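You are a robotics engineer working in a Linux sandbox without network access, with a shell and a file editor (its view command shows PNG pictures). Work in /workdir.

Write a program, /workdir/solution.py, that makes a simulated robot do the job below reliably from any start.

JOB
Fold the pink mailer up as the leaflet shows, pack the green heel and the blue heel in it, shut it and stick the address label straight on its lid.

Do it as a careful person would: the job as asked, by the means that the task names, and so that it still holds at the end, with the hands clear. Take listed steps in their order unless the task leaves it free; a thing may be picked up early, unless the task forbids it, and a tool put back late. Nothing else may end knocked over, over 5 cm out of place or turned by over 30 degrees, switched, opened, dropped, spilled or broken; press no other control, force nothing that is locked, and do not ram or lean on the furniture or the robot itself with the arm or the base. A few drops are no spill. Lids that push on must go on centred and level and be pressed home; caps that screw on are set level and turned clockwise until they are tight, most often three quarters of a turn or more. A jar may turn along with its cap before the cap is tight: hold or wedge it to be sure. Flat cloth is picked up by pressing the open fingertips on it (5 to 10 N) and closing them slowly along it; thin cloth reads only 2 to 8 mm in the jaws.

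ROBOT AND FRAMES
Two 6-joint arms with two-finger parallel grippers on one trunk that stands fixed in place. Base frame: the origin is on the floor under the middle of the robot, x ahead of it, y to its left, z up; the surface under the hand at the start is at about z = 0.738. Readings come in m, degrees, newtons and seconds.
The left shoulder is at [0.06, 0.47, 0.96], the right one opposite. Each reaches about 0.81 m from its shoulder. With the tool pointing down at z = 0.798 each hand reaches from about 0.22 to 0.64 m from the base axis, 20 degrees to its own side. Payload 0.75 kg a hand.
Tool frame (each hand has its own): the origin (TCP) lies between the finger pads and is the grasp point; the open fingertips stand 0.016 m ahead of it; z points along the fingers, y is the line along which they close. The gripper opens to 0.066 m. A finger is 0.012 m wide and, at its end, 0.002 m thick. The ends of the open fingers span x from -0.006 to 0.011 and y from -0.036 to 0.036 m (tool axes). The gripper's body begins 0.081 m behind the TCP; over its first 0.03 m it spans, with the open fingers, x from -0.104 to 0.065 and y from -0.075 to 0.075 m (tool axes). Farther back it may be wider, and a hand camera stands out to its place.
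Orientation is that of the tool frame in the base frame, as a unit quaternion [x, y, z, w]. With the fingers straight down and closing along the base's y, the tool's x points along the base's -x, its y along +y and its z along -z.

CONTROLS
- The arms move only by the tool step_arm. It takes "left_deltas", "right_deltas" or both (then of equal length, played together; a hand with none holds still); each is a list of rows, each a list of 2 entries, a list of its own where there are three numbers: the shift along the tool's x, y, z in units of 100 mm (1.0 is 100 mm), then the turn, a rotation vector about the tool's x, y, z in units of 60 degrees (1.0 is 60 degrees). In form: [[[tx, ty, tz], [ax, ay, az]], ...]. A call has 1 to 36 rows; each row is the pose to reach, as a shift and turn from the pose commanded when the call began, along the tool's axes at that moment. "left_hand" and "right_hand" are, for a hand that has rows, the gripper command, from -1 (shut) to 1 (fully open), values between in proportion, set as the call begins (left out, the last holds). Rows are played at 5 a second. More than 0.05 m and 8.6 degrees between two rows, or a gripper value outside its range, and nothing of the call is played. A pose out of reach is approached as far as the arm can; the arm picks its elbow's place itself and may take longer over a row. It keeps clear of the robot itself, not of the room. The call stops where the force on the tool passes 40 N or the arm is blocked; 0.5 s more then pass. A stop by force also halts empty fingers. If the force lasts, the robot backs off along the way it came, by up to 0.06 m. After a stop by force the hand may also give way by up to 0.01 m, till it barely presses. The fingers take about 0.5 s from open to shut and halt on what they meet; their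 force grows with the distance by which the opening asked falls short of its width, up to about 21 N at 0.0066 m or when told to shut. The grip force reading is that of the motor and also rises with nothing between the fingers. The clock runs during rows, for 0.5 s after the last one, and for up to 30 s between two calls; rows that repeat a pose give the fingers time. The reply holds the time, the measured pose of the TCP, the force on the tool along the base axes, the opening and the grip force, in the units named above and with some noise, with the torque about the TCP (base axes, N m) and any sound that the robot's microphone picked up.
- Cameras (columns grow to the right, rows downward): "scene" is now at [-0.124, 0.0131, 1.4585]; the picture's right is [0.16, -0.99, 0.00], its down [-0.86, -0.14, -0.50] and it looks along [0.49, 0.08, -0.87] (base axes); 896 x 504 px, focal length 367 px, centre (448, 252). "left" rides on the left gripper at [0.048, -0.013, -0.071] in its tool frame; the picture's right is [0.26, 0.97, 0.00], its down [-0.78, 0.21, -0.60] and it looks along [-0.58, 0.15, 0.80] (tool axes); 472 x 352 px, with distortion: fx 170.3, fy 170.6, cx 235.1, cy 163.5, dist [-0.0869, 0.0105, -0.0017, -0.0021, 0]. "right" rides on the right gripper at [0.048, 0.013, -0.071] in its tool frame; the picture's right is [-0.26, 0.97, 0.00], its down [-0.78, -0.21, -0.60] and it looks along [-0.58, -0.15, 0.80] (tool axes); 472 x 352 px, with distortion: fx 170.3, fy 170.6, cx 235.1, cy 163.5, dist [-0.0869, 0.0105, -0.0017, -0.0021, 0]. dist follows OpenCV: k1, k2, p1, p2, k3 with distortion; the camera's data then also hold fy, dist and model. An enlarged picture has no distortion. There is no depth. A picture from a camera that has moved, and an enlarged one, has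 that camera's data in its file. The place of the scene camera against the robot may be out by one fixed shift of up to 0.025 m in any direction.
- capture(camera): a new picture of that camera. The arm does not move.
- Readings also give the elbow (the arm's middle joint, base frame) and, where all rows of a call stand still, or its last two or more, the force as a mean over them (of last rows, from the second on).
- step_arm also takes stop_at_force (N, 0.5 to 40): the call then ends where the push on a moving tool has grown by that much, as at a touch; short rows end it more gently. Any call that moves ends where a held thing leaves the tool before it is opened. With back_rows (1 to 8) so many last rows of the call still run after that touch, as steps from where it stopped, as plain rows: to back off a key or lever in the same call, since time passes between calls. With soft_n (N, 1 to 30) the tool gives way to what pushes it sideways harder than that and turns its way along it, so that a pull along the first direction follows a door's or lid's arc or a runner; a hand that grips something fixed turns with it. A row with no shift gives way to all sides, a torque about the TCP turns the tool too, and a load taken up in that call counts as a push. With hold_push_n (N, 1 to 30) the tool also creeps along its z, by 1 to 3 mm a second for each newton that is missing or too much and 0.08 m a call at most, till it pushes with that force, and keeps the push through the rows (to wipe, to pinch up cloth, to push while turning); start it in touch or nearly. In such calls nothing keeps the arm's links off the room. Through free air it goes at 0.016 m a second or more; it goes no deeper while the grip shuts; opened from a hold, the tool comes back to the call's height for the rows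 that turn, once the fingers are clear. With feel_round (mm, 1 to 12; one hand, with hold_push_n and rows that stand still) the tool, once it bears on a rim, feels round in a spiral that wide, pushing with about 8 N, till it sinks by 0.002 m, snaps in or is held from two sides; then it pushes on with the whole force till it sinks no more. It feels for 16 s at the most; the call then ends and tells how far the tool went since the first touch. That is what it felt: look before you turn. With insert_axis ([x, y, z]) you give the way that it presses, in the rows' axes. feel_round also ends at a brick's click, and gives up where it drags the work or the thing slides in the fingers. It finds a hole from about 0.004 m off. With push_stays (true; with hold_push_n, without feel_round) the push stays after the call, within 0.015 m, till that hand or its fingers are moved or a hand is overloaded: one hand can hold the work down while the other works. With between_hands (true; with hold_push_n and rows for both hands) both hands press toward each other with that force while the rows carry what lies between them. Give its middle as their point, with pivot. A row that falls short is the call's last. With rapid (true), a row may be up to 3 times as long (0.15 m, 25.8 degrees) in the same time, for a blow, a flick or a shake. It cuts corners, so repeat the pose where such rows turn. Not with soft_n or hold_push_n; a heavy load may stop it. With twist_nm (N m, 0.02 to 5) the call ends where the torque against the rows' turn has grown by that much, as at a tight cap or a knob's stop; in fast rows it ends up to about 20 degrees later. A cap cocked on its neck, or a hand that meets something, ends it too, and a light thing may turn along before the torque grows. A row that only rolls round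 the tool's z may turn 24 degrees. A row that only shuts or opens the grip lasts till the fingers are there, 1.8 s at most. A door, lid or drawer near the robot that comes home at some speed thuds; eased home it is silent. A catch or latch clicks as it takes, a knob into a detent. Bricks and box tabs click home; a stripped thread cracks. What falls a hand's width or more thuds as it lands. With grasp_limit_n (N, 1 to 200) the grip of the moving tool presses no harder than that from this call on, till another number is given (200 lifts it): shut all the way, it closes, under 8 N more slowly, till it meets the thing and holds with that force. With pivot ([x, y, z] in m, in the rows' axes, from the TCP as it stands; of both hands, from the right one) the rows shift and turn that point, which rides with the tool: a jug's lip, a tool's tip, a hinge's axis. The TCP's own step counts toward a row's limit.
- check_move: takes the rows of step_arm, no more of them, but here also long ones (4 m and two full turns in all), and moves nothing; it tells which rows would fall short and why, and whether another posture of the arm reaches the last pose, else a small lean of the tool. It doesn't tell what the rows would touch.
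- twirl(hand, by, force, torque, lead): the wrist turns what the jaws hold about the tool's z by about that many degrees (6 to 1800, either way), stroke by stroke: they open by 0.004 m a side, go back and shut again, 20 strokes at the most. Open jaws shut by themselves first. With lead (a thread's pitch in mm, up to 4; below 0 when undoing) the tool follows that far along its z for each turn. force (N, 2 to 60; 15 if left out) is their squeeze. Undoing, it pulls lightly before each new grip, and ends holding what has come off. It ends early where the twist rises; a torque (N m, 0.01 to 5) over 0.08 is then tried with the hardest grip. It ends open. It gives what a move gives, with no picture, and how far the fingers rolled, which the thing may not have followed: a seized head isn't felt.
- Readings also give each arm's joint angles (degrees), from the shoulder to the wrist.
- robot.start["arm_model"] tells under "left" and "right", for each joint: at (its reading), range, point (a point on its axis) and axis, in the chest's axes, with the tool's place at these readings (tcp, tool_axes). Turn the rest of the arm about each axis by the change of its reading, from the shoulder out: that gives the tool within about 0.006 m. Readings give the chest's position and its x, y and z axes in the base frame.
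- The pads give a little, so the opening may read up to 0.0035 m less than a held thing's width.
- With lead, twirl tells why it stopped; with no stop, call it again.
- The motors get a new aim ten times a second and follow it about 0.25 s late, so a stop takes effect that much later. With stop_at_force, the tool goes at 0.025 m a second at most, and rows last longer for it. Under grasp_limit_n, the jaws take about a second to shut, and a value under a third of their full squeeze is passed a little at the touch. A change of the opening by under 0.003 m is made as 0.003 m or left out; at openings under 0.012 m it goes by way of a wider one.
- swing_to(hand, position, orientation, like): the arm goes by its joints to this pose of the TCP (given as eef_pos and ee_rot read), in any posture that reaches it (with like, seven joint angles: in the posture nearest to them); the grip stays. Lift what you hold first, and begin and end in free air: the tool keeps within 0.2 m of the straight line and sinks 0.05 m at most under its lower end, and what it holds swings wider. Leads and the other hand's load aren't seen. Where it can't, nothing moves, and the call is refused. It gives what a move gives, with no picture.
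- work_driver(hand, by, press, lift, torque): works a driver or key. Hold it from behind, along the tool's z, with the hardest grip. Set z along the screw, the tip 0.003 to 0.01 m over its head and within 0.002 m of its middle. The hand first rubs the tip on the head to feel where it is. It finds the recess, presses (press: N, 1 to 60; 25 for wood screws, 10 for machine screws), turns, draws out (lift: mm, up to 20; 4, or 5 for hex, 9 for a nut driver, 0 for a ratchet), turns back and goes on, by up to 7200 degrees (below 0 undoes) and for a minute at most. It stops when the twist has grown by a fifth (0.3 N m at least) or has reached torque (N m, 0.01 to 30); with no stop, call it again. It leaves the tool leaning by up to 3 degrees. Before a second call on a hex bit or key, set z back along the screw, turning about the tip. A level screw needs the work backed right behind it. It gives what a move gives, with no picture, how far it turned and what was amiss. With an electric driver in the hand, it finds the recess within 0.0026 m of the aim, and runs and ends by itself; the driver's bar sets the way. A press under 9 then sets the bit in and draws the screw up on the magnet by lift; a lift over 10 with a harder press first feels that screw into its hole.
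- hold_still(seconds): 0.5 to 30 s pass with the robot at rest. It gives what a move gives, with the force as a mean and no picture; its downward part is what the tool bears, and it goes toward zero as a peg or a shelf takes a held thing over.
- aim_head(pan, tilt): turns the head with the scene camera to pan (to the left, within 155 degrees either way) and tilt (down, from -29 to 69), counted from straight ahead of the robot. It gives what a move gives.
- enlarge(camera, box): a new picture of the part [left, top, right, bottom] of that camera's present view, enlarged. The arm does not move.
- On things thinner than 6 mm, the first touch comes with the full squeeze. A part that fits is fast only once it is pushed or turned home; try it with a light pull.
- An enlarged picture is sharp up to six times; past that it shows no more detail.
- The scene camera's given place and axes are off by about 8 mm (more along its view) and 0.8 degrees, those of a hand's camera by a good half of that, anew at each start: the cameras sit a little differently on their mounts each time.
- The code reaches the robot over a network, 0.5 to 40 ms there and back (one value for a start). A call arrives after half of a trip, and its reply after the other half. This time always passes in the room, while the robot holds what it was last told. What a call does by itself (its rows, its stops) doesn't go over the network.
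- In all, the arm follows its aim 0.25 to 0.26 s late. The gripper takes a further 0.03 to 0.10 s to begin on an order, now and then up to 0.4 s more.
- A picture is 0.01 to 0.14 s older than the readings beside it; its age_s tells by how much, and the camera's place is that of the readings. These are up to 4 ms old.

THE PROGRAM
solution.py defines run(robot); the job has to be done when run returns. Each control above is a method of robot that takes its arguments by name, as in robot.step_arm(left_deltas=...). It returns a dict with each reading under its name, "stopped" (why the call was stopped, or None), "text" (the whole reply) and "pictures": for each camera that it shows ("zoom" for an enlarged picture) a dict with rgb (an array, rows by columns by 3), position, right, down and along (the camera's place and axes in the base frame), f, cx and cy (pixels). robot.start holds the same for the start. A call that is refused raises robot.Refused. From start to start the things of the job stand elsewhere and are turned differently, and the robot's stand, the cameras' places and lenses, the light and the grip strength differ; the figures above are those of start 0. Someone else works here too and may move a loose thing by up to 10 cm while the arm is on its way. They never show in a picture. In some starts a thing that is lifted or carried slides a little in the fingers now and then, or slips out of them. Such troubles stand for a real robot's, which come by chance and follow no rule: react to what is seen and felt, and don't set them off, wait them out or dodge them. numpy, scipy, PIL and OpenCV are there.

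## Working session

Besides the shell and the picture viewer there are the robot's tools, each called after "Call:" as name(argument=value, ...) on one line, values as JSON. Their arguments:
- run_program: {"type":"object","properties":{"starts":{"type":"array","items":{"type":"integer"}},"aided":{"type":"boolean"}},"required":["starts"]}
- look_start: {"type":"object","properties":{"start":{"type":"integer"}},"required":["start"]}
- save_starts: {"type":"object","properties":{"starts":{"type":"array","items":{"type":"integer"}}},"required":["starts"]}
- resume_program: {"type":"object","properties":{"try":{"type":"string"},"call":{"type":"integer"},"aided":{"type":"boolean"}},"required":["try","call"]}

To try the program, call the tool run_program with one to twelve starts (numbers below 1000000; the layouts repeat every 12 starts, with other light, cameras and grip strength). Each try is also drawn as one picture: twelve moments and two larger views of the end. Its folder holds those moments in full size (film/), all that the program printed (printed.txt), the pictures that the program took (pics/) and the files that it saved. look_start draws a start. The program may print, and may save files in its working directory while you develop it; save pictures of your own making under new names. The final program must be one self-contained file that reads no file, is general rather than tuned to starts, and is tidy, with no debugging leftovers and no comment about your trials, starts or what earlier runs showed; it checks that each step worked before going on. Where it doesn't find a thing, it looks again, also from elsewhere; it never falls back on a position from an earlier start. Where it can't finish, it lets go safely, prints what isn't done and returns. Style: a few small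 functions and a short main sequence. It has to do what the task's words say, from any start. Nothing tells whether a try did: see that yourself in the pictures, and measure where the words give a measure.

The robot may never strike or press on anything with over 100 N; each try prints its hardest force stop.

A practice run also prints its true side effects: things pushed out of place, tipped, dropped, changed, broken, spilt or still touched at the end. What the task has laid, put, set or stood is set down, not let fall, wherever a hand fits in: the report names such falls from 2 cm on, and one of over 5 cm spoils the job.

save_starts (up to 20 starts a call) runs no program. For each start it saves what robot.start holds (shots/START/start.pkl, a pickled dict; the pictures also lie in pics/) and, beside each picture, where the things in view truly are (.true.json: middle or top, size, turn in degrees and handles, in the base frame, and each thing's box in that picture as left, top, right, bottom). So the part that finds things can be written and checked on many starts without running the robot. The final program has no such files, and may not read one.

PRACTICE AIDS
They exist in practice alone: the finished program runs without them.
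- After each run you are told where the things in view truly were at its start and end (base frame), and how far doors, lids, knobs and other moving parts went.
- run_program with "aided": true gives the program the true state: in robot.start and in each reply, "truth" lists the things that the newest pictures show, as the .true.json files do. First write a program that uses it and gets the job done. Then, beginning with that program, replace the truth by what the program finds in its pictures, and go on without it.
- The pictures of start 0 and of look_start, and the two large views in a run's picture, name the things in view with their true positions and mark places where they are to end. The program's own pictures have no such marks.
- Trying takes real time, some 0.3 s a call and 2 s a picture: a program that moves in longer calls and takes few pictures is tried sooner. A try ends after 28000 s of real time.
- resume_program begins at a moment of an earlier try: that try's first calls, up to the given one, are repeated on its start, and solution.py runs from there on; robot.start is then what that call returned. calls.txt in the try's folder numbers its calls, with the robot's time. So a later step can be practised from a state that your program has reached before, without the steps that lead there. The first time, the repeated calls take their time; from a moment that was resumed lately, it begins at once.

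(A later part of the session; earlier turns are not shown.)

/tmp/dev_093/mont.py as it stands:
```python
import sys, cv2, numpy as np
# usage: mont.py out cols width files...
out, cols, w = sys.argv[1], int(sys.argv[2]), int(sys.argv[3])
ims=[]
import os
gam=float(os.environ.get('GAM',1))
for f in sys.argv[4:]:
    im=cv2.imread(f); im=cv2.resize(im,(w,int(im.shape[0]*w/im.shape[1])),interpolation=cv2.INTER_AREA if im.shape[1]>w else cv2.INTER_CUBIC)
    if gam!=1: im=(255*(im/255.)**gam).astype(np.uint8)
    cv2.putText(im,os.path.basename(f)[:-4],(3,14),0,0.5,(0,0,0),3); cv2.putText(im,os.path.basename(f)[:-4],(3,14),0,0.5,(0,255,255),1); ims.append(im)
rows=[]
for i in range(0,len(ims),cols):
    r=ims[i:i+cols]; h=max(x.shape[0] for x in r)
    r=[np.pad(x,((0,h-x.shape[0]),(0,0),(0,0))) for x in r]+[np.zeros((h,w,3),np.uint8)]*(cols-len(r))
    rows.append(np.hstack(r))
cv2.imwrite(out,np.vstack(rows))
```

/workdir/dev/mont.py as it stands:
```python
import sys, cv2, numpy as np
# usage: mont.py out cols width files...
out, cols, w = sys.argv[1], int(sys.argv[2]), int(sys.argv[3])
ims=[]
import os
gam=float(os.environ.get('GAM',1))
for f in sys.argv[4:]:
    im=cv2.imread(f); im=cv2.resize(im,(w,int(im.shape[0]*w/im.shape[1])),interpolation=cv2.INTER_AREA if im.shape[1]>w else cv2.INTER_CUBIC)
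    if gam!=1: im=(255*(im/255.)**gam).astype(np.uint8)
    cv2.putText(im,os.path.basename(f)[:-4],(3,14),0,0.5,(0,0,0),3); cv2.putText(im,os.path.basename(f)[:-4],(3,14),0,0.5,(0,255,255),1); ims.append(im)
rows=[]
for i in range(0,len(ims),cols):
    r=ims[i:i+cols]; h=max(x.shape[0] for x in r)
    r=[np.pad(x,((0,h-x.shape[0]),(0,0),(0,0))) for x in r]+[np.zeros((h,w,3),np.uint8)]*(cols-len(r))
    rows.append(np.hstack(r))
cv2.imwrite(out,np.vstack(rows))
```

```bash
cd /workdir; for d in runs/095_start*; do echo "== $d"; grep -E "squeezed|rocked|seat|click" $d/log.txt | cut -c1-150 | sed -e 's/ | off.*//' -e 's/lbe[0-9]* //;s/rbe[0-9]* //' | head -14; done
```

```text
== runs/095_start36
  squeezed | r (84,-15,14) m(-1,0,-1) F(12,-5,1) w8.6 g32.8 | F86 B82 rt68 ri112
  rocked | r (83,-13,15) m(0,2,0) F(18,-6,6) w9.9 g32.8 | F87 B82 rt69 ri111
  rocked | r (84,-14,11) m(1,1,-4) F(18,-6,2) w9.5 g32.5 | F87 B82 rt70 ri110
  rocked | r (85,-16,10) m(1,-1,-5) F(16,-5,1) w9.2 g33.3 | F87 B82 rt72 ri109
  rocked | r (85,-14,10) m(1,1,-5) F(17,-6,2) w9.2 g32.8 | F87 B82 rt72 ri108
  seat | r (83,-32,65) m(1,-2,1) F(-3,1,17) w0.0 g24.6 | F86 B82 ro52 rt41 ri76
  squeezed | r (72,-12,62) m(-13,3,47) F(17,-9,30) w0.0 g24.6 | rfe158 rt96 ri-4
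== runs/095_start37
  squeezed | r (85,-14,15) m(0,1,0) F(-1,1,3) w8.6 g32.8 | F86 B83 rt71 ri109
  rocked | r (85,-13,15) m(0,2,0) F(16,-4,6) w10.1 g33.6 | F86 B83 rt77 ri104
   ! heard: click, click
  rocked | r (85,-12,21) m(0,3,6) F(16,-6,1) w9.4 g32.9 | F87 B83 rt81 ri100
  seat | r (82,-32,65) m(1,-2,1) F(3,-2,19) w0.0 g24.4 | F87 lbe82
  squeezed | l (-85,-15,15) m(0,0,0) F(3,3,0) w8.6 g33.1 | lt77 li103 ri93
   ! heard: click, click
  rocked | l (-86,-13,18) m(0,2,3) F(-12,-8,13) w10.9 g33.1 | lt81 li99 ri93
  seat | l (-84,-31,64) m(-2,-1,0) F(1,-1,22) w0.0 g24.2 | ri93
  seat | l (-81,-33,64) m(-1,-3,0) F(-1,0,26) w0.0 g23.9 | lt94 li86 ri93
== runs/095_start38
  squeezed | r (85,-14,16) m(0,1,1) F(13,-5,0) w8.9 g30.4 | F87 B86 rt69 ri111
  rocked | r (86,-13,16) m(0,2,1) F(18,-6,6) w10.5 g29.5 | F87 B86 rt76 ri104
   ! heard: click, click
  rocked | r (86,-15,12) m(1,0,-3) F(18,-4,3) w9.7 g29.7 | F87 rt81 ri99
  seat | r (86,-31,64) m(3,-1,0) F(2,-1,18) w0.0 g22.3 | F87 rt87 ri94
  seat | r (84,-32,64) m(3,-2,0) F(-2,0,22) w0.0 g22.1 | lbe82
  squeezed | l (-85,-15,17) m(0,0,1) F(6,3,-1) w8.6 g29.7 | lt72 li108
   ! heard: click, click
  rocked | l (-86,-13,18) m(-1,2,3) F(-13,-8,11) w11.3 g29.5 | lt80 li100
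  seat | l (-81,-31,66) m(0,-1,2) F(2,0,21) w0.0 g21.6 | 
== runs/095_start39
  squeezed | r (85,-15,15) m(0,0,-1) F(12,-5,0) w8.6 g32.9 | F87 B84 rt69 ri111
  rocked | r (85,-14,15) m(0,1,0) F(15,-5,4) w10.1 g33.0 | F87 B84 rt75 ri105
   ! heard: click, click
  rocked | r (85,-11,18) m(1,4,3) F(18,-6,-2) w9.1 g33.1 | F87 B87 lo2 rt81 ri99
  seat | r (81,-30,63) m(-1,0,-1) F(-5,3,20) w0.0 g24.1 | lbe81
  squeezed | l (-85,-14,16) m(0,1,1) F(4,5,0) w8.6 g32.2 | lt71 li109
   ! heard: click, click
  rocked | l (-85,-13,19) m(0,2,4) F(-13,-10,12) w11.0 g33.2 | lt80 li100
  seat | l (-83,-33,65) m(-1,-3,1) F(-1,1,21) w0.0 g24.6 | 
== runs/095_start40
  squeezed | r (86,-14,14) m(1,1,-1) F(3,0,4) w8.7 g32.8 | F87 B84 rt69 ri111
  rocked | r (86,-13,15) m(0,2,0) F(18,-5,4) w10.5 g33.4 | F87 B84 rt75 ri105
   ! heard: click, click
  rocked | r (86,-15,11) m(1,0,-4) F(19,-6,4) w9.9 g33.6 | F87 B84 rt82 ri98
  seat | r (85,-31,65) m(2,-1,1) F(1,1,19) w0.0 g24.7 | F87 lbe82
  seat | r (82,-30,65) m(1,0,1) F(-5,2,24) w0.0 g24.7 | F87 lbe82
  squeezed | l (-86,-15,15) m(-1,0,0) F(3,4,-3) w8.7 g32.9 | lt72 li109
  rocked | l (-86,-14,18) m(-1,1,3) F(-11,-7,11) w10.9 g32.6 | lt79 li101
   ! heard: click, click
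  rocked | l (-83,-12,20) m(2,3,5) F(-8,-6,3) w9.0 g32.8 | lt82 li98
  seat | l (-80,-31,64) m(0,-1,0) F(3,1,23) w0.0 g24.0 | 
== runs/095_start41
  squeezed | r (86,-14,16) m(1,1,1) F(14,-5,1) w8.7 g32.9 | F86 B84 rt68 ri112
  rocked | r (87,-14,16) m(1,1,1) F(16,-5,6) w9.9 g33.0 | F86 B84 rt73 ri108
   ! heard: click, click
  rocked | r (87,-13,18) m(0,2,3) F(18,-6,1) w9.0 g33.3 | F86 B84 lo3 rt80 ri101
  seat | r (84,-32,65) m(2,-2,1) F(-5,3,21) w0.0 g23.7 | lbe82
  seat | r (81,-30,65) m(0,0,1) F(-6,3,21) w0.0 g23.8 | lbe82
  squeezed | l (-86,-13,15) m(-1,2,0) F(4,6,-2) w8.7 g32.5 | lt72 li108
   ! heard: click, click
  rocked | l (-87,-11,19) m(0,4,4) F(-11,-7,11) w10.9 g32.9 | lt79 li101
  seat | l (-84,-33,64) m(-2,-3,0) F(1,-3,20) w0.0 g24.7 | 
  seat | l (-81,-33,63) m(0,-3,-1) F(2,1,22) w0.0 g25.1 | lt94 li86
== runs/095_start42
  squeezed | r (85,-13,15) m(0,2,0) F(3,0,6) w8.8 g33.1 | F87 B85 rt70 ri110
  rocked | r (86,-13,15) m(1,2,0) F(17,-5,5) w10.6 g33.5 | F87 B85 rt76 ri105
   ! heard: click, click
  rocked | r (87,-11,17) m(1,4,2) F(19,-7,-1) w8.8 g33.1 | B86 lo4 rt81 ri100
  seat | r (84,-30,64) m(2,0,0) F(5,-3,19) w0.0 g23.6 | lbe83
  seat | r (82,-31,64) m(2,-1,0) F(-1,-1,25) w0.0 g23.4 | lbe83
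  squeezed | l (-85,-15,17) m(0,0,1) F(6,4,0) w8.6 g32.8 | lt69 li111
  rocked | l (-85,-14,18) m(0,1,3) F(-9,-6,10) w10.6 g32.7 | lt77 li103
   ! heard: click, click
  rocked | l (-84,-11,21) m(1,4,6) F(-7,-5,3) w9.0 g32.8 | lt81 li99
  seat | l (-84,-34,64) m(-2,-4,0) F(-1,0,20) w0.0 g24.0 | 
  seat | l (-83,-34,64) m(-4,-4,0) F(-1,-2,20) w0.0 g24.0 | 
  seat | l (-79,-33,63) m(-2,-3,-1) F(0,0,24) w0.0 g23.4 | lt94 li86
== runs/095_start43
  squeezed | r (84,-14,16) m(-1,1,1) F(8,-4,2) w8.5 g33.0 | F87 B82 rt69 ri111
  rocked | r (84,-13,16) m(0,2,1) F(15,-6,7) w9.7 g33.1 | F87 B82 rt70 ri110
  rocked | r (86,-14,11) m(1,1,-3) F(14,-5,2) w9.4 g32.7 | F87 B82 rt72 ri108
  rocked | r (86,-14,11) m(2,1,-4) F(16,-7,2) w9.2 g33.1 | F87 B82 rt74 ri107
  rocked | r (86,-13,9) m(1,2,-6) F(17,-6,2) w9.2 g32.4 | F87 B82 rt75 ri105
   ! heard: click, click
  seat | r (88,-31,64) m(4,-1,0) F(1,-4,18) w0.0 g24.7 | F87 B87 rt80 ri99
  seat | r (85,-28,63) m(3,2,-1) F(3,-2,18) w0.0 g24.8 | F87 lbe82
  squeezed | l (-85,-15,16) m(0,0,1) F(5,5,-1) w8.5 g33.2 | lt72 li109
   ! heard: click, click
  rocked | l (-86,-13,18) m(0,2,3) F(-12,-6,12) w10.6 g33.2 | lt80 li101
  seat | l (-82,-33,64) m(0,-3,0) F(-2,-1,20) w0.0 g24.3 | 
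== runs/095_start44
  squeezed | r (85,-15,14) m(0,0,-2) F(12,-5,0) w8.8 g22.8 | F87 B84 rt69 ri111
  rocked | r (85,-14,14) m(0,1,-1) F(16,-5,7) w10.1 g23.2 | F87 B84 rt74 ri107
   ! heard: click, click
  rocked | r (85,-15,11) m(1,0,-4) F(15,-6,2) w9.7 g23.6 | F87 B84 rt80 ri100
  seat | r (85,-31,64) m(3,-1,0) F(-4,2,20) w0.0 g16.5 | lbe81
  seat | r (81,-31,64) m(0,-1,0) F(-5,1,23) w0.0 g16.7 | lbe81
  squeezed | l (-85,-17,17) m(0,-2,2) F(6,5,-1) w8.8 g23.1 | lt69 li111
   ! heard: click, click
  rocked | l (-86,-15,18) m(-1,0,3) F(-7,-4,9) w11.7 g23.3 | lt80 li101
  seat | l (-83,-31,64) m(-1,-1,0) F(0,0,23) w0.0 g16.0 | 
== runs/095_start45
  squeezed | r (85,-15,14) m(0,0,-1) F(9,-2,2) w8.6 g32.6 | F87 B85 rt70 ri110
  rocked | r (85,-13,15) m(0,2,0) F(18,-5,5) w10.5 g33.1 | F87 B85 rt77 ri104
   ! heard: click, click
  rocked | r (85,-11,18) m(0,4,3) F(21,-7,-1) w9.0 g33.0 | F87 B86 lo3 rt81 ri100
  seat | r (83,-31,63) m(1,-1,-1) F(-5,1,20) w0.0 g24.2 | lbe81
  squeezed | l (-84,-15,17) m(1,0,1) F(5,5,1) w8.6 g33.1 | lt68 li112
  rocked | l (-84,-13,18) m(-1,2,3) F(-10,-6,10) w10.9 g33.0 | lt77 li103
   ! heard: click, click
  rocked | l (-84,-15,16) m(0,0,1) F(-9,-6,10) w9.7 g33.3 | lt81 li99
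  seat | l (-83,-32,64) m(-2,-2,0) F(-1,-2,22) w0.0 g24.1 | 
  seat | l (-80,-31,64) m(-2,-1,0) F(0,0,24) w0.0 g24.7 | 
== runs/095_start46
  squeezed | r (86,-14,16) m(1,1,0) F(3,-1,4) w8.8 g32.8 | F87 B86 rt69 ri111
  rocked | r (87,-14,15) m(1,1,0) F(15,-4,6) w10.1 g32.9 | F87 B86 rt74 ri107
   ! heard: click, click
  rocked | r (87,-15,13) m(1,0,-2) F(20,-6,4) w9.7 g33.6 | F87 B87 rt81 ri99
  seat | r (86,-32,65) m(2,-2,1) F(-3,2,22) w0.0 g24.6 | F87 lbe82
  seat | r (82,-31,65) m(0,-1,1) F(3,0,20) w0.0 g24.6 | lbe82
  squeezed | l (-86,-16,16) m(-1,-1,0) F(3,3,0) w8.6 g32.7 | lt78 li102
   ! heard: click, click
  rocked | l (-86,-12,18) m(0,3,3) F(-13,-8,12) w11.2 g32.7 | lt81 li100
  seat | l (-85,-33,65) m(-3,-3,1) F(-2,-1,25) w0.0 g24.2 | 
  seat | l (-80,-32,64) m(0,-2,0) F(3,2,24) w0.0 g24.8 | lt94 li86
== runs/095_start47
  squeezed | r (86,-15,14) m(1,0,-1) F(13,-7,1) w8.8 g23.9 | F87 B83 rt70 ri110
  rocked | r (87,-15,14) m(1,0,-1) F(7,-1,10) w9.5 g23.9 | F87 B83 rt73 ri107
  rocked | r (87,-14,11) m(1,1,-4) F(16,-6,3) w9.9 g23.7 | F87 B83 rt78 ri102
   ! heard: click, click
  rocked | r (88,-15,10) m(1,0,-5) F(14,-5,2) w9.5 g24.2 | F87 B83 rt80 ri101
  seat | r (86,-30,65) m(2,0,1) F(-4,2,17) w0.0 g17.1 | F87 rt87 ri94
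  seat | r (83,-31,64) m(1,-1,0) F(-4,2,22) w0.0 g16.7 | F87 lbe82
  squeezed | l (-86,-15,15) m(-1,0,0) F(4,6,-2) w8.8 g23.9 | lt72 li108
   ! heard: click, click
  rocked | l (-87,-14,16) m(-1,1,1) F(-13,-6,9) w11.9 g24.3 | lt80 li100
  seat | l (-85,-33,63) m(-2,-3,-1) F(0,-1,17) w0.0 g17.2 | 
  seat | l (-83,-34,63) m(-2,-4,-1) F(-1,-2,22) w0.0 g17.2 | 
```

```bash
cd /workdir; grep -n "stage\|^==\|^s[0-9]" runs/095_start39/log.txt | head -0; sed -n 150,200p runs/095_start39/log.txt | cut -c1-200
```

```text
  out | l (-77,-17,83) m(2,-1,-2) F(-4,-2,5) w1.9 g33.2 | r (80,-63,108) m(1,-1,-2) F(-5,2,-4) w22.3 g0.0 | L48 T4 rt87 | off 2.8 -0.3 -0.7
  left | l (-77,-17,83) m(2,-1,-2) F(-3,-2,5) w1.9 g32.8 | r (110,-62,138) m(1,0,-2) F(-6,1,-3) w22.3 g0.1 | L48 T4 rt87 | off 2.9 -0.3 -0.6
  on lid s46 | l (-77,-17,82) m(1,-1,-2) F(-3,-4,4) w1.9 g32.8 | r (9,-16,131) m(-1,4,10) F(0,3,7) w0.0 g23.3 | L48 T4 rt87 | off 2.3 -0.4 -0.7
   ~ box moved 1.0 -6.0 -2.0 call 509 l(-79,-64,110)
  out | l (-79,-64,110) m(0,0,0) F(3,2,-4) w21.8 g0.1 | r (10,-18,122) m(0,2,1) F(-2,1,3) w0.0 g23.7 | L49 T4 rt87 | off 3.2 -6.4 -2.7
  left | l (-108,-64,140) m(1,0,-1) F(4,2,-4) w21.8 g0.1 | r (10,-18,122) m(0,2,1) F(-2,2,2) w0.0 g23.0 | L49 T4 rt87 | off 3.1 -6.4 -2.7
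  pressed | r (11,-23,83) m(1,-3,-3) F(-2,0,6) w0.0 g22.7 | L74 T4 rt87 | off 3.1 -6.4 -2.7
   ~ box moved -0.1 -5.0 -0.7 call 512 r(11,-20,149)
 look s47 1s cover 0.88 moved 2.0 -15.5 -3.3 err -0.6 -4.1 0.2 L64/51 T16/4 lw86 rw90
== 17 tuck the lid's wings in ok, call 516, t 965
   ~ box moved -0.9 4.1 6.4 call 523 r(-2,-40,70)
  tuck | l (-5,66,45) m(-5,7,0) F(0,12,-1) w0.0 g25.9 | r (-2,-40,70) m(-1,-2,1) F(12,-11,3) w0.0 g23.7 | L27 T93 lw82 rt87 rw84 | off -0.5 7.1 6.5 t4
   ~ box moved 2.6 6.7 7.6 call 526 r(3,-46,168)
   ~ box moved 24.9 -18.7 18.1 call 527 r(7,3,105)
  rolled | l (-2,65,49) m(-2,6,4) F(1,6,-2) w0.0 g25.3 | r (7,3,105) m(0,4,1) F(3,-3,2) w49.7 g0.0 | L19 T149 lw52 | off 31.0 0.1 32.1 t18
   ~ box moved 3.3 -2.3 2.4 call 528 r(10,2,100)
  settled | l (-1,64,49) m(-1,5,4) F(1,5,-2) w0.0 g25.7 | r (9,-4,103) m(1,0,-1) F(7,-3,-1) w49.9 g0.1 | L20 T139 lw52 | off 31.9 -2.9 35.1 t21
   ~ box moved -4.7 3.7 -0.3 call 531 r(8,-17,75)
  close | l (0,63,49) m(0,4,4) F(2,6,-1) w0.0 g26.2 | r (8,-17,75) m(1,-1,0) F(0,1,3) w49.7 g0.0 | L16 T137 lw52 | off 25.9 -2.6 34.9 t10
   ~ box moved -8.1 1.0 1.2 call 532 r(5,-35,69)
  deep | l (0,63,49) m(0,4,4) F(3,5,-1) w0.0 g26.1 | r (5,-35,69) m(-1,-6,0) F(7,-4,1) w49.4 g0.0 | L16 T138 lw52 rt87 | off 18.6 -6.4 36.0 t6
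   ~ box moved 7.4 -12.1 6.8 call 533 r(6,-28,136)
  free | r (6,-28,136) m(0,0,1) F(8,-4,0) w49.9 g0.2 | L17 T73 lw52 rt87 rw53 | off 31.7 -11.8 42.8 t22
   ~ box moved 1.5 3.6 3.5 call 536 r(14,-34,51)
  shut | r (14,-34,51) m(8,-4,-14) F(-1,1,6) w0.0 g20.0 | L21 T138 rw53 | off 30.9 -8.9 46.5 t10
   ~ box moved -1.0 -5.3 -1.4 call 537 r(5,-30,165)
   ~ box moved -0.1 -4.8 -0.3 call 539 r(202,-17,211)
 look s48 0s cover 0.91 moved 35.0 -15.0 44.5 err 0.0 1.0 -0.3 L24 T66/72 lw86/51 rw90/53
  wings | l (-97,9,115) m(0,1,-1) F(0,-1,7) w3.6 g33.5 | r (98,10,119) m(1,3,3) F(0,-7,1) w3.1 g32.8 | L18 T72 lw48 rt87 rw50 | off 2.2 -1.5 1.2
   ~ box moved 6.0 -2.8 0.8 call 551 l(-78,2,116) r(93,7,120)
  bent | l (-78,2,116) m(-6,1,2) F(-26,4,10) w6.7 g33.0 | r (93,7,120) m(21,6,6) F(15,4,2) w6.7 g33.1 | L17 T70 lw72 rt87 rw73 | off 8.6 -4.3 2.0
   ! stopped in row 11 (left hand): the force on the tool passed its limit at 40 N (the readings are from after the stop); the commanded pose is now the me
   ~ box moved 0.6 -2.3 -2.1 call 552 l(-79,1,113) r(95,-1,118)
Trouble: stopped in row 11 (left hand): the force on the tool passed its limit at 40 N (the readings are from after the stop); the commanded pose is now the measured one
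   ~ box moved -26.3 37.6 -21.5 call 553 l(-78,0,112)
   ~ box moved 15.2 0.1 2.2 call 555 r(95,0,118)
 look s49 0s cover 0.91 moved -5.0 26.0 -17.5 err -0.4 1.7 0.2 L24/20 T72 lw86/52 rw90/44
  wings | l (-96,9,117) m(1,1,1) F(-3,-1,3) w3.4 g33.3 | r (96,9,117) m(-1,2,1) F(2,-7,0) w3.6 g33.6 | L20 T75 lw50 rw49 | off 1.4 -1.1 -0.3
   ~ box moved 4.5 -0.5 0.5 call 569 l(-81,10,118) r(91,14,118)
  bent | l (-81,10,118) m(-8,9,4) F(-29,1,13) w6.5 g33.4 | r (91,14,118) m(19,13,5) F(19,-3,3) w7.0 g33.5 | L22 T75 lw72 rw70 | off 5.9 -1.6 0.2 t4
   ! stopped in row 14 (left hand): the force on the tool passed its limit at 40 N (the readings are from after the stop); the commanded pose is now the me
Trouble: stopped in row 14 (left hand): the force on the tool passed its limit at 40 N (the readings are from after the stop); the commanded pose is now the measured one
   ~ box moved -25.9 29.7 -16.2 call 571 l(-76,3,112)
   ~ box moved -6.1 -1.2 -0.1 call 572 l(-207,20,152)
   ~ box moved 21.1 1.8 -0.5 call 573 r(93,4,113)
 look s50 0s cover 0.87 moved 5.0 56.5 -17.2 err -1.8 32.3 0.1 L40/22 T64 lw86/52 rw90/46
   ~ box moved -0.9 5.1 0.5 call 583 r(1,-83,124)
   ~ box moved 0.4 28.5 10.1 call 584 r(1,-33,71)
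  tuck | l (-2,62,45) m(-2,3,0) F(4,11,-3) w0.0 g25.2 | r (1,-33,71) m(2,5,2) F(9,-9,3) w0.0 g25.7 | L24 T106 rt94 ri85 | off 1.3 0.9 10.3 t4
  rolled | l (-2,62,45) m(-2,3,0) F(5,12,0) w0.0 g26.0 | r (5,-6,108) m(-2,2,4) F(8,-10,3) w49.2 g0.1 | L23 T154 lt93 li86 rt94 ri85 rw46 | off 1.6 1.2 11.5 t4
   ~ box moved 2.8 -3.3 4.0 call 591 r(10,-5,104)
```

```bash
cd /workdir; sed -n 150,192p runs/095_start46/log.txt | cut -c1-200
```

```text
  on lid s40 | l (-77,-18,81) m(1,-2,-3) F(-3,-3,2) w2.0 g32.6 | r (10,-15,131) m(0,5,10) F(-3,5,7) w0.0 g24.3 | L48 T3 | off 2.7 -0.8 -1.2
  out | l (-77,-64,109) m(2,0,-1) F(4,3,-3) w22.0 g0.0 | r (10,-17,126) m(0,3,5) F(-2,2,3) w0.0 g25.1 | L49 T3 | off 2.6 -1.0 -0.9 t2
  left | l (-108,-63,141) m(1,1,0) F(4,0,-3) w22.0 g0.1 | r (10,-17,125) m(0,3,4) F(-2,2,4) w0.0 g24.9 | L49 T3 | off 2.6 -0.7 -0.9 t2
   ~ box moved 1.0 -4.7 -1.9 call 508 r(11,-22,84)
  pressed | r (11,-22,84) m(1,-2,-2) F(-3,0,5) w0.0 g24.7 | L76 T3 | off 3.6 -5.5 -2.8
 look s41 1s cover 0.83 moved 2.0 -6.0 -3.3 err -1.1 2.4 0.2 L46/52 T10/3 lw90 rw85
== 17 tuck the lid's wings in ok, call 513, t 925
   ~ box moved 0.0 7.8 -0.4 call 520 r(1,-31,72)
  tuck | l (-2,63,44) m(-2,4,-1) F(5,10,-4) w0.0 g25.1 | r (1,-31,72) m(1,7,2) F(7,-4,2) w0.0 g25.0 | L86 T4 | off 1.0 5.3 -0.6
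   ~ box moved 3.8 -17.7 -5.2 call 521 r(3,-106,115)
  rolled | l (-2,63,44) m(-2,4,-1) F(4,10,-2) w0.0 g26.2 | r (11,2,103) m(4,7,-1) F(8,-4,0) w50.0 g0.1 | L69 T4 | off 4.8 -12.4 -5.8
  settled | l (-2,63,44) m(-2,4,-1) F(5,10,-4) w0.0 g25.8 | r (8,-5,103) m(0,1,-1) F(-1,0,0) w50.0 g0.0 | L69 T4 | off 4.7 -12.5 -5.9
   ~ box moved 1.2 -3.9 -0.4 call 527 r(9,-15,75)
  close | l (-2,63,44) m(-2,4,-1) F(4,11,-3) w0.0 g25.7 | r (9,-15,75) m(2,2,0) F(-2,3,5) w49.9 g0.2 | L87 T4 | off 5.5 -16.5 -6.3
   ~ box moved -1.5 -13.2 -1.5 call 528 r(4,-30,70)
  deep | l (-2,63,44) m(-2,4,-1) F(4,9,-3) w0.0 g25.7 | r (4,-30,70) m(-2,-2,1) F(10,-2,4) w49.9 g0.0 | L88 T3 | off 2.6 -29.5 -7.8
  free | r (8,-28,130) m(2,0,-5) F(7,-4,-2) w50.0 g0.1 | L67 T3 | off 3.3 -30.0 -8.0
  shut | r (9,-33,68) m(3,-3,3) F(3,-1,17) w0.0 g25.7 | L88 | off 5.6 -29.8 -7.6
 look s42 0s cover 0.95 moved 3.0 -26.0 -7.5 err -0.8 2.6 0.3 L64/69 T3
   ~ box moved -1.2 8.6 6.7 call 543 r(-3,-41,71)
  tuck | l (-6,65,44) m(-6,6,-1) F(0,13,-3) w0.0 g25.6 | r (-3,-41,71) m(-2,-3,2) F(13,-7,4) w0.0 g25.6 | L59 T109 | off -0.0 5.8 6.1 t4
  rolled | l (-2,63,44) m(-2,4,-1) F(1,11,0) w0.0 g25.9 | r (6,-14,106) m(-1,-7,2) F(10,-7,3) w50.4 g2.2 | L62 T96 | off -0.5 5.0 4.8 t1
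  settled | l (-5,66,46) m(-5,7,1) F(1,15,-1) w0.0 g25.4 | r (6,-10,104) m(-2,-4,0) F(-3,-10,4) w51.1 g4.6 | L63 T97 | off -2.4 8.7 6.8
   ~ box moved -2.0 6.1 2.7 call 553 r(7,-14,75)
  close | l (-10,70,47) m(-10,11,2) F(-1,9,-4) w0.0 g25.9 | r (7,-14,75) m(0,0,0) F(-2,-9,9) w51.1 g4.9 | L77 T86 | off -5.1 14.5 9.6
  deep | l (-9,70,47) m(-9,11,2) F(-2,8,-3) w0.0 g25.9 | r (8,-16,69) m(1,5,0) F(8,-7,6) w50.2 g1.8 | L85 T63 | off -4.9 13.5 9.6
   ~ box moved 1.3 -8.8 -2.6 call 555 r(3,-21,134)
  free | r (3,-21,134) m(-3,1,-1) F(1,-1,-3) w49.7 g0.0 | L68 T55 | off -2.2 5.1 7.0
  shut | r (8,-32,70) m(2,-2,5) F(3,0,18) w0.0 g22.9 | L87 T34 | off -0.0 4.9 7.1
 look s43 0s cover 0.99 moved -3.5 6.5 7.3 err -1.4 2.0 0.1 L72/68 T6
   ~ box moved -5.0 12.7 2.6 call 569 r(-5,-47,71)
  tuck | l (-6,67,43) m(-6,8,-2) F(1,14,-4) w0.0 g25.4 | r (-5,-47,71) m(-4,-9,2) F(11,-12,4) w0.0 g22.3 | L71 T92 | off -3.8 10.5 2.4
   ~ box moved 3.4 -5.4 0.0 call 570 r(5,-106,116)
  rolled | l (1,62,43) m(1,3,-2) F(3,8,-2) w0.0 g26.0 | r (8,2,108) m(1,9,3) F(2,-1,2) w49.9 g0.3 | L71 T55 | off -0.3 5.2 2.4
  settled | l (1,62,43) m(1,3,-2) F(4,7,-3) w0.0 g25.7 | r (7,-9,102) m(-1,-2,-2) F(9,-3,0) w49.9 g0.0 | L72 T55 | off -0.2 4.9 2.4
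  close | l (1,62,43) m(1,3,-2) F(4,7,-2) w0.0 g25.8 | r (8,-14,76) m(1,4,1) F(-1,3,12) w49.1 g0.0 | L87 T38 | off -0.2 4.4 2.2
   ~ box moved -6.1 -7.9 2.0 call 578 r(3,-31,73)
  deep | l (1,62,43) m(1,3,-2) F(2,7,-3) w0.0 g26.1 | r (3,-31,73) m(-3,-2,4) F(7,-2,5) w49.7 g0.1 | L87 T38 | off -6.0 -3.7 4.2 t7
   ~ box moved 1.7 -5.7 -0.8 call 579 r(6,-30,136)
  free | r (6,-30,136) m(0,0,1) F(5,-2,-3) w49.9 g0.0 | L68 T43 | off -3.9 -9.2 3.5
  shut | r (10,-30,69) m(4,0,4) F(7,-3,19) w0.0 g25.8 | L87 T38 | off -2.0 -9.0 3.5
 look s44 0s cover 0.99 moved -5.5 -5.5 3.7 err -1.0 2.8 0.2 L72/68 T8
   ~ box moved -5.0 13.8 2.9 call 593 r(-2,-45,72)
```

```bash
cd /workdir; for d in runs/093_start* runs/095_start*; do echo "== $d"; awk '/look s/{last=$0} /tuck the lid.s wings in ok/{print last; f=1} f&&/^  (tuck|settled|close|free|shut) /{print} /^  shut /{if(f)exit}' $d/log.txt | sed -e 's/| l (.* | r /r /' -e 's/ w[0-9.]* g[0-9.]*//' -e 's/ [lr][tiw][0-9]*//g' -e 's/cover.*err/err/' | cut -c1-120 | tr '\n' ';' | sed -e 's/ m([^)]*)//g; s/ F([^)]*)//g; s/  */ /g'; echo; done
```

```text
== runs/093_start10

== runs/093_start23

== runs/093_start28

== runs/093_start3

== runs/093_start5

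== runs/093_start6

== runs/093_start7

== runs/093_start8

== runs/095_start36

== runs/095_start37
 look s47 1s err -0.2 -4.3 -0.0 L56 T-2/5; tuck r (1,-35,69) | L45 T121 | off -0.2 5.3 3.8 t2; settled r (6,-9,105) | L50 T115 | off -2.0 3.2 2.7 t1; close r (9,-14,80) | L68 T118 | off -1.1 4.2 4.0; free | r (5,-31,135) | L74 T102 | off -2.1 -3.7 2.2; shut | r (10,-30,64) | L92 T88 | off 0.8 -3.6 2.4;
== runs/095_start38
 look s41 1s err -1.1 -4.6 -0.5 L48/88; tuck r (0,-36,70) | L43 T122 | off -0.4 5.7 2.7 t1; settled r (8,-10,104) | L49 T114 | off -0.7 5.0 3.4; close r (9,-13,80) | L66 T119 | off -0.6 5.0 3.4; free | r (6,-31,134) | L76 T101 | off -1.6 -4.0 1.6; shut | r (12,-31,62) | L91 T88 | off 2.8 -3.7 1.8;
== runs/095_start39
 look s47 1s err -0.6 -4.1 0.2 L64/51 T16/4; tuck r (-2,-40,70) | L27 T93 | off -0.5 7.1 6.5 t4; settled r (9,-4,103) | L20 T139 | off 31.9 -2.9 35.1 t21; close r (8,-17,75) | L16 T137 | off 25.9 -2.6 34.9 t10; free | r (6,-28,136) | L17 T73 | off 31.7 -11.8 42.8 t22; shut | r (14,-34,51) | L21 T138 | off 30.9 -8.9 46.5 t10;
== runs/095_start40
 look s47 1s err -0.4 2.0 -0.0 L49/54; tuck r (-1,-40,71) | L53 T118 | off -2.8 8.1 3.2 t1; settled r (6,-8,105) | L54 T117 | off -4.3 5.7 1.4; close r (8,-14,78) | L71 T115 | off -3.6 6.1 2.2; free | r (6,-30,133) | L76 T101 | off -3.8 -1.5 1.3; shut | r (10,-30,64) | L92 T88 | off -0.2 -1.5 1.4;
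== runs/095_start41
 look s47 1s err -1.1 -2.6 -0.2 L52; tuck r (0,-35,70) | L43 T121 | off 0.5 4.6 3.4 t2; settled r (6,-8,105) | L49 T116 | off 0.3 3.9 3.1; close r (8,-14,79) | L68 T121 | off 0.0 3.7 3.3; free | r (5,-31,135) | L76 T101 | off -1.2 -3.8 1.4; shut | r (11,-30,63) | L91 T88 | off 1.2 -3.8 1.6;
== runs/095_start42
 look s48 1s err -0.6 -4.5 -0.3 L48 T18/3/88; tuck r (0,-34,70) | L41 T123 | off -1.5 4.9 3.3 t1; settled r (7,-8,106) | L46 T117 | off -2.2 2.5 3.3; close r (10,-12,78) | L65 T130 | off -2.0 0.4 2.8; free | r (5,-32,132) | L59 T106 | off -3.8 -12.6 1.5; shut | r (11,-31,63) | L91 T88 | off -2.4 -12.0 1.5;
== runs/095_start43
 look s48 1s err -0.4 -4.5 -0.3 L48 T22/6; tuck r (0,-35,71) | L41 T122 | off -0.8 6.8 2.9 t1; settled r (8,-8,104) | L45 T115 | off -1.7 4.7 2.9 t1; close r (7,-16,79) | L68 T113 | off -1.7 4.6 2.8; free | r (6,-30,133) | L79 T99 | off -3.3 -0.5 2.5; shut | r (12,-31,62) | L92 T88 | off 1.7 -1.1 2.8;
== runs/095_start44
 look s37 1s err -0.8 -3.6 -0.2 L52; tuck r (1,-36,70) | L44 T124 | off -0.3 4.2 3.2 t1; settled r (6,-9,106) | L48 T115 | off -1.5 3.0 2.9; close r (8,-15,79) | L68 T119 | off -1.5 3.1 3.0; free | r (7,-31,134) | L76 T101 | off -1.7 -2.9 1.9; shut | r (11,-30,63) | L91 T88 | off 1.7 -4.6 2.3;
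== runs/095_start45
 look s44 1s err 0.2 -4.6 0.1 L48 T16/3/88; tuck r (0,-35,68) | L43 T121 | off -1.3 6.2 3.4 t1; settled r (8,-8,102) | L47 T116 | off -1.8 4.8 3.8; close r (9,-12,77) | L69 T122 | off -2.2 4.9 3.7; free | r (7,-30,134) | L74 T102 | off -3.6 -0.3 2.4; shut | r (11,-30,62) | L91 T88 | off -1.0 -0.1 2.8;
== runs/095_start46
 look s41 1s err -1.1 2.4 0.2 L46/52 T10/3; tuck r (1,-31,72) | L86 T4 | off 1.0 5.3 -0.6; settled r (8,-5,103) | L69 T4 | off 4.7 -12.5 -5.9; close r (9,-15,75) | L87 T4 | off 5.5 -16.5 -6.3; free | r (8,-28,130) | L67 T3 | off 3.3 -30.0 -8.0; shut | r (9,-33,68) | L88 | off 5.6 -29.8 -7.6;
== runs/095_start47
 look s40 1s err -0.6 0.4 -0.0 L45/53 T32/6; tuck r (1,-37,69) | L46 T119 | off -0.3 3.8 3.1 t1; settled r (8,-9,104) | L49 T116 | off -3.2 1.6 2.1; close r (10,-13,77) | L68 T124 | off -3.2 0.5 1.9; free | r (7,-33,130) | L67 T104 | off -5.2 -12.3 0.7; shut | r (10,-30,63) | L92 T88 | off -2.3 -11.6 1.1;
```

```bash
cd /workdir/dev; sed -n 1,205p p3_see.py
```

```text
# ---------------------------------------------------------------- pictures

class View:
    """An undistorted picture with its camera's pose."""

    def __init__(self, picture):
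        self.rgb = np.asarray(picture['rgb'], np.float32)
        self.f, self.centre = picture['f'], vec(picture['cx'], picture['cy'])
        U, _, V = np.linalg.svd(np.column_stack([picture['right'], picture['down'], picture['along']]))
        self.camera = pose(picture['position'], U @ V)

    def pixels(self, points):
        """Where points given in the camera's frame fall."""
        return points[..., :2] / np.maximum(points[..., 2:], 1e-3) * self.f + self.centre

    def project(self, points):
        return self.pixels(apply(inv(self.camera), points))

    def on_level(self, pixels, z):
        """Where the rays through these pixels meet the level z."""
        rays = np.c_[(pixels - self.centre) / self.f, np.ones(len(pixels))] @ self.camera[:3, :3].T
        return self.camera[:3, 3] + rays * (z - self.camera[2, 3]) / np.minimum(rays[:, 2:], -1e-3)

    def within(self, points):
        mask = np.zeros(self.rgb.shape[:2], np.uint8)
        fill(mask, self.project(points), 1)
        return mask > 0

    def votes(self, backdrop=None):
        """For each pixel, 1 if it is pinker or far brighter than the table, -1 if not, near 0 if it tells nothing.

        In front of the leaflet, only what differs from the backdrop picture counts as card.
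        """
        rgb, shown = cv2.GaussianBlur(self.rgb, (0, 0), 0.8), self.within(SHOWN)
        red, green, blue = cv2.split(rgb)
        lit = (red > 0.3 * np.percentile(red[shown], 97)) & (red > 0.8 * blue)
        pink, bright = (layer - np.percentile(layer[lit & shown], 35) for layer in (pinkness(rgb), np.log(green + blue + 30)))
        vote = 50 * pink + 10 * np.maximum(bright - 0.2, 0)
        if backdrop:
            was, behind = cv2.GaussianBlur(backdrop.rgb, (0, 0), 0.8), self.within(BEHIND)
            pinker = pinkness(rgb) - np.minimum(pinkness(was), np.percentile(pinkness(was)[behind], 75))
            vote, shown = np.where(behind, np.minimum(50 * pinker, abs(rgb - was).max(2) / 6), vote), shown | behind
        return np.where(lit, np.clip(vote - 2.2, -1, 1), -0.2) * shown


def pinkness(rgb):
    return rgb @ np.float32([1, -2, 1]) / (rgb.sum(2) + 30)


def fill(image, pixels, value):
    cv2.fillConvexPoly(image, cv2.convexHull(np.int32(np.clip(pixels, -9000, 9000) * 16)), value, shift=4)


# The table as the scene camera sees it, between the robot's plate and the leaflets.
SHOWN = np.array([(0.18, -0.3, 0.835), (0.18, 0.52, 0.835), (0.55, 0.58, 0.738), (0.55, -0.3, 0.738)])
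BEHIND = np.array([(x, y, 0.738) for x in (0.55, 0.9) for y in (-0.3, 0.58)])
HALF_OUTLINE = [
    [(13, -114), (85, -114), (85, -112.5), (109, -110.5), (134, -96.3), (134, -60.5), (130, -56.7)],
    [(132, -55.3), (149.2, -55.3), (149.2, -51.5), (214, -48), (214, -39)], [(214, -18), (214, 18)],
    [(214, 39), (214, 48), (149.2, 51.5), (149.2, 55.3), (132, 55.3)],
    [(130, 56.7), (134, 60.5), (134, 96.3), (109, 110.5), (85, 112.5)],
    [(87, 119), (95, 123), (105, 131), (115, 142.5), (128.3, 162), (128.3, 194.5), (77, 213), (77, 220), (72.2, 220),
     (72.2, 252), (70.5, 260.4), (65.8, 267.6), (58.6, 272.3), (50.2, 274), (0, 274)],
    [(79.3, 17), (79.3, 39), (83.7, 39), (83.7, 17)], [(79.3, -39), (79.3, -17), (83.7, -17), (83.7, -39)]]


def outline():
    """Points along the flat blank's cut edges, and their outward normals."""
    points, normals = [], []
    for chain in HALF_OUTLINE:
        for a, b in zip(np.array(chain), np.array(chain[1:])):
            n, t = int(norm(b - a) / 3), unit(b - a)
            for k in range(n if n > 1 else 0):
                x, y = a + (b - a) * (k + 0.5) / n
                points += [(x, y, 3), (-x, y, 3)]
                normals += [(t[1], -t[0], 0), (-t[1], -t[0], 0)]
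    return np.array(points) / 1000, np.array(normals)


def fit_flat(view, T, reaches=(40, 25, 14, 8, 5, 3, 3)):
    """Refines the flat blank's pose T in the camera's frame; also gives the share of edge points that fit."""
    P, N = outline()
    smooth = cv2.GaussianBlur(view.rgb, (0, 0), 1.5)
    light = cv2.GaussianBlur(view.rgb @ np.float32([0.4, 0, 0.6]), (0, 0), 1)
    pink = np.float32(light > 0.55 * np.percentile(light, 95))
    dark = np.float32(smooth.max(2) < 45)
    for reach in reaches:
        C = apply(T, P)
        u = view.pixels(C)
        t = view.pixels(apply(T, P + 1e-4 * np.cross([0, 0, 1], N))) - u
        n = t[:, ::-1] * (1, -1) / (norm(t, axis=1, keepdims=True) + 1e-12)
        n *= np.sign((n * (view.pixels(apply(T, P + 1e-4 * N)) - u)).sum(1))[:, None]
        s = np.arange(-reach - 4, reach + 4.01, 0.5)
        S = u[:, None] + s[None, :, None] * n[:, None]
        v, pk, dk = (map_coordinates(im, [S[..., 1], S[..., 0]], order=1, mode='nearest') for im in (light, pink, dark))
        G = (v[:, 7:-9] - v[:, 9:-7]) * (pk[:, :-16] > 0.5) * (dk[:, 16:] < 0.5)
        k = np.clip((G * (1 - 0.5 * abs(s[8:-8]) / reach)).argmax(1), 1, G.shape[1] - 2)
        a, b, c = (G[np.arange(len(k)), k + j] for j in (-1, 0, 1))
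        found = u + n * (s[8:-8][k] + 0.5 * np.clip(0.5 * (a - c) / np.minimum(a - 2 * b + c, -1e-6), -1, 1))[:, None]
        ok = (C[:, 2] > 0.03) & (u > 5).all(1) & (u < vec(*light.shape[::-1]) - 5).all(1) & (b > 6)
        if ok.sum() < 60:
            return T, 0

        def off(x):
            return ((view.pixels(apply(T @ small(x), P[ok])) - found[ok]) * n[ok]).sum(1)
        fit = least_squares(off, np.zeros(6), loss='cauchy', f_scale=max(0.5, reach / 5), x_scale=[1e-3] * 3 + [1e-2] * 3)
        T = T @ small(fit.x)
    good = (abs(off(np.zeros(6))) < 1).sum()
    return T, good / max(ok.sum(), 200)


def flat_pose(x, y, yaw, z):
    return pose((x, y, z), rz(yaw))


ERROR_SPREAD = np.r_[rad([0.5, 0.5, 0.6, 2, 1.2, 2.5]), [0.005] * 3, rad([0.3] * 3), [0.005] * 3, rad([0.5] * 3)]


def calibrate(rig, sights, box):
    """Fits both arms' errors and the blank's place to sights: (arm, joints, camera mount, blank in camera)."""
    def unpack(x):
        return {arm: x[4 + 18 * i:22 + 18 * i] * ERROR_SPREAD for i, arm in enumerate(rig.arms)}

    def off(x):
        errors, B, out = unpack(x), flat_pose(*x[:4]), [x[4:] * 0.4]
        for arm, q, mount, seen in sights:
            E = inv(arm.tool(q, errors[arm]) @ small(errors[arm][12:]) @ mount) @ B @ inv(seen)
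            out += [E[:3, 3] * 1000, rotvec(E[:3, :3]) * 250]
        return np.concatenate(out)
    start = np.r_[box[:2, 3], np.arctan2(box[1, 0], box[0, 0]), box[2, 3], np.zeros(36)]
    fit = least_squares(off, start, loss='soft_l1', x_scale=np.r_[[0.005] * 4, np.ones(36)])
    misfits = norm(fit.fun[36:].reshape(-1, 6), axis=1)
    rig.mark(f'misfits {misfits}')
    if misfits.max() > 3:
        if len(sights) < 14:
            raise Failed('the views of the blank disagree')
        return calibrate(rig, [sight for sight, misfit in zip(sights, misfits) if misfit < misfits.max()], box)
    for arm, error in unpack(fit.x).items():
        arm.error = error
    return flat_pose(*fit.x[:4])


def yaw_of(T):
    return np.arctan2(T[1, 0], T[0, 0])


SLABS = {name: np.vstack([panel[3] - 1.5 * Z, panel[3] + 1.5 * Z]) for name, panel in PANELS.items()}


def sketch(view, box, angles):
    """The picture the mailer would make, with each panel in a number of its own."""
    places, image = folded(angles), np.zeros(view.rgb.shape[:2], np.uint8)
    slabs = [apply(box, apply(places[name], slab) / 1000) for name, slab in SLABS.items()]
    middles = np.array([slab.mean(0) for slab in slabs])
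    back = inv(view.camera)
    for k in np.argsort(2 * middles[:, 2] - norm(middles - view.camera[:3, 3], axis=1)):
        fill(image, view.pixels(apply(back, slabs[k])), int(k) + 1)
    return image


class Likeness:
    """Scores a sketch by how much pink it covers and by how evenly each of its panels is lit."""

    def __init__(self, view, backdrop=None):
        vote = view.votes(backdrop)
        card = np.maximum(vote, 0)
        shade = np.log(view.rgb.sum(2) + 60)
        shade -= np.average(shade, weights=card + 1e-9)
        self.view, self.area = view, card.sum() + 1
        self.sums = [np.r_[0, np.cumsum(layer, dtype=float)] for layer in (vote, card, card * shade)]
        self.card = card

    def __call__(self, box, angles):
        labels = sketch(self.view, box, angles).ravel()
        cuts = np.r_[0, np.flatnonzero(labels[1:] != labels[:-1]) + 1, len(labels)]
        vote, card, shade = (np.bincount(labels[cuts[:-1]], np.diff(total[cuts])) for total in self.sums)
        self.cover = card[1:].sum() / ((2 * card - vote)[1:].sum() + 1)
        return vote[1:].sum() + 2 * (shade ** 2 / (card + 20)).sum()


def climb(score, x, step, finest):
    """Pattern search for a higher score, from steps of the given sizes down to the share finest of them."""
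    x, best, share = np.array(x, float), score(x), 1
    while share >= finest:
        before = x
        for move in (*np.diag(step) * share, None):
            move = x - before if move is None else move
            for sign in (1, -1) if move.any() else ():
                found = best
                while (value := score(x + sign * move)) > best:
                    x, best = x + sign * move, value
                if best > found:
                    break
        if abs((x - before) / step).max() < 1.5 * share:
            share /= 2
    return x, best


def shifted(box, x):
    return box @ pose((x[0] / 1000, x[1] / 1000, 0), rz(rad(x[2])))


def align(likeness, box, angles, finest=0.1):
```

```bash
cd /workdir/dev; python3 mont.py /tmp/m.png 2 700 ../runs/095_start39/s047*.png ../runs/095_start46/s041*.png; sed -n 120,233p d_dev.py | cut -c1-220
```

```text
        view = super().from_hand(arm)
        if not self.fake and self.stage: self.keep(f'st{self.stage}_{arm.name}', view, box=self.box, angles=dict(self.angles), expected=self.expected)
        return view

    def track(self, view, box, angles, doubtful):
        if self.fake: return box, angles, 1
        t = time.process_time()
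        b, a, cover = track(view, box, angles, doubtful)
        tb, ta = self.true(), true_angles(self.reply)
        print(f' look s{DevRig.n} {time.process_time() - t:.0f}s cover {cover:.2f} moved {off3(inv(box) @ b)}', '' if tb is None else 'err ' + off3(inv(tb) @ b),
              ' '.join(f"{n}{a.get(k, 0):.0f}" + (f"/{ta[k]:.0f}" if k in ta and abs(ta[k] - a.get(k, 0)) > 4 else '') for n, k in zip(SHORT, KEYS)
                       if k in doubtful or (k in ta and abs(ta[k] - a.get(k, 0)) > 6)))
        if self.trust == 'truth':
            return (b if tb is None else tb), {k: ta.get(k, angles[k]) for k in angles}, 1
        return b, a, cover

    def passed(self, what):
        if what == 'survey' and true_box(self.reply) is not None:
            self.gauge = self.box @ inv(true_box(self.reply))
            print('gauge', off3(inv(true_box(self.reply)) @ self.box), f'z {self.gauge[2, 3] * 1000:.1f}')
        if what == 'survey': self.table = self.box[2, 3]; cv2.imwrite('backdrop.png', self.backdrop.rgb[..., ::-1].astype(np.uint8))
        if self.fake: self.joints_report(what)
        print(f'== {self.stage} {what} ok, call {self.robot.count}, t {getattr(DevRig, "clock", 0):.0f}')

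    def again(self, what):
        if what != 'placing the mailer': print('AGAIN', what)

    def shot(self, tag, *arms):
        if not self.fake: self.scene(BENCH)
        self.say(f'  {tag} s{DevRig.n}', *arms)

    def save(self, name):
        state = {k: v for k, v in self.__dict__.items() if k not in ('robot', 'reply', 'arms')}
        self.eye.rgb = None
        state['backdrop'] = {'_obj': 'View', **self.backdrop.__dict__, 'rgb': cv2.imencode('.jpg', self.backdrop.rgb.astype(np.uint8), [1, 97])[1]}
        pickle.dump(zlib.compress(pickle.dumps({k: ({'_obj': type(v).__name__, **v.__dict__} if hasattr(v, '__dict__') else v) for k, v in state.items()})), open(f'state_{name}.pkl', 'wb'))
        open('states.txt', 'a').write(f'STATE {name} after call {self.robot.count}\n')

    def load(self):
        for k, v in pickle.loads(zlib.decompress(base64.b64decode(STATE))).items():
            if isinstance(v, dict) and '_obj' in v:
                o = globals()[v['_obj']].__new__(globals()[v['_obj']])
                o.__dict__.update({a: b for a, b in v.items() if a != '_obj'})
                v = o
            setattr(self, k, v)
        self.arms = (self.left, self.right)
        self.backdrop.rgb = np.float32(cv2.imdecode(self.backdrop.rgb, 1))
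        cv2.imwrite('backdrop.png', self.backdrop.rgb[..., ::-1].astype(np.uint8))
        if self.fake: self.robot._r.attach(self)


class Counted:
    def __init__(self, robot, count=0):
        self._r, self.count, self.start, self.Refused = robot, count, robot.start, robot.Refused

    def __getattr__(self, k):
        f = getattr(self._r, k)

        def call(**kw):
            self.count += 1
            return f(**kw)
        return call


_look = look


def look(rig, expected={}):
    if Staged.i < rig.stage: return
    DevRig.expected = expected
    DevRig.looks += 1
    _look(rig, expected)


def guarded(body):
    def run(robot):
        rig = DevRig(Counted(robot, COUNT))
        if STATE: rig.load()
        try:
            body(rig, *rig.arms)
        except (Failed, robot.Refused) as e:
            print('FAILED', e)
            if rig.fake: raise
            if rig.box is not None: rig.shot('failed', *rig.arms)
        pickle.dump(rig.log, open('log.pkl', 'wb'))
    return run


class Enough(BaseException): pass


def staged(f):
    def g(rig, *a, **k):
        if Staged.i == rig.stage:
            if rig.stage > Staged.last: raise Enough
            n = DevRig.looks
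            f(rig, *a, **k)
            if DevRig.looks > n + 1 and a[0] != 'place the mailer': print('AGAIN x', DevRig.looks - n, a[0]) if not ('side' in a[0][-5:] and 'lock' in a[0] and DevRig.looks == n + 2) else 0
            rig.passed(a[0] if a else 'survey')
            rig.stage += 1
            rig.save(rig.stage)
        Staged.i += 1
    return g


class Staged: i, last = 99, 99
attempt, survey = staged(attempt), staged(survey)


def stages(rig, last=99):
    Staged.i, Staged.last = 0, last
    try:
        for _, part in JOB: part(rig)
    except Enough: pass
```

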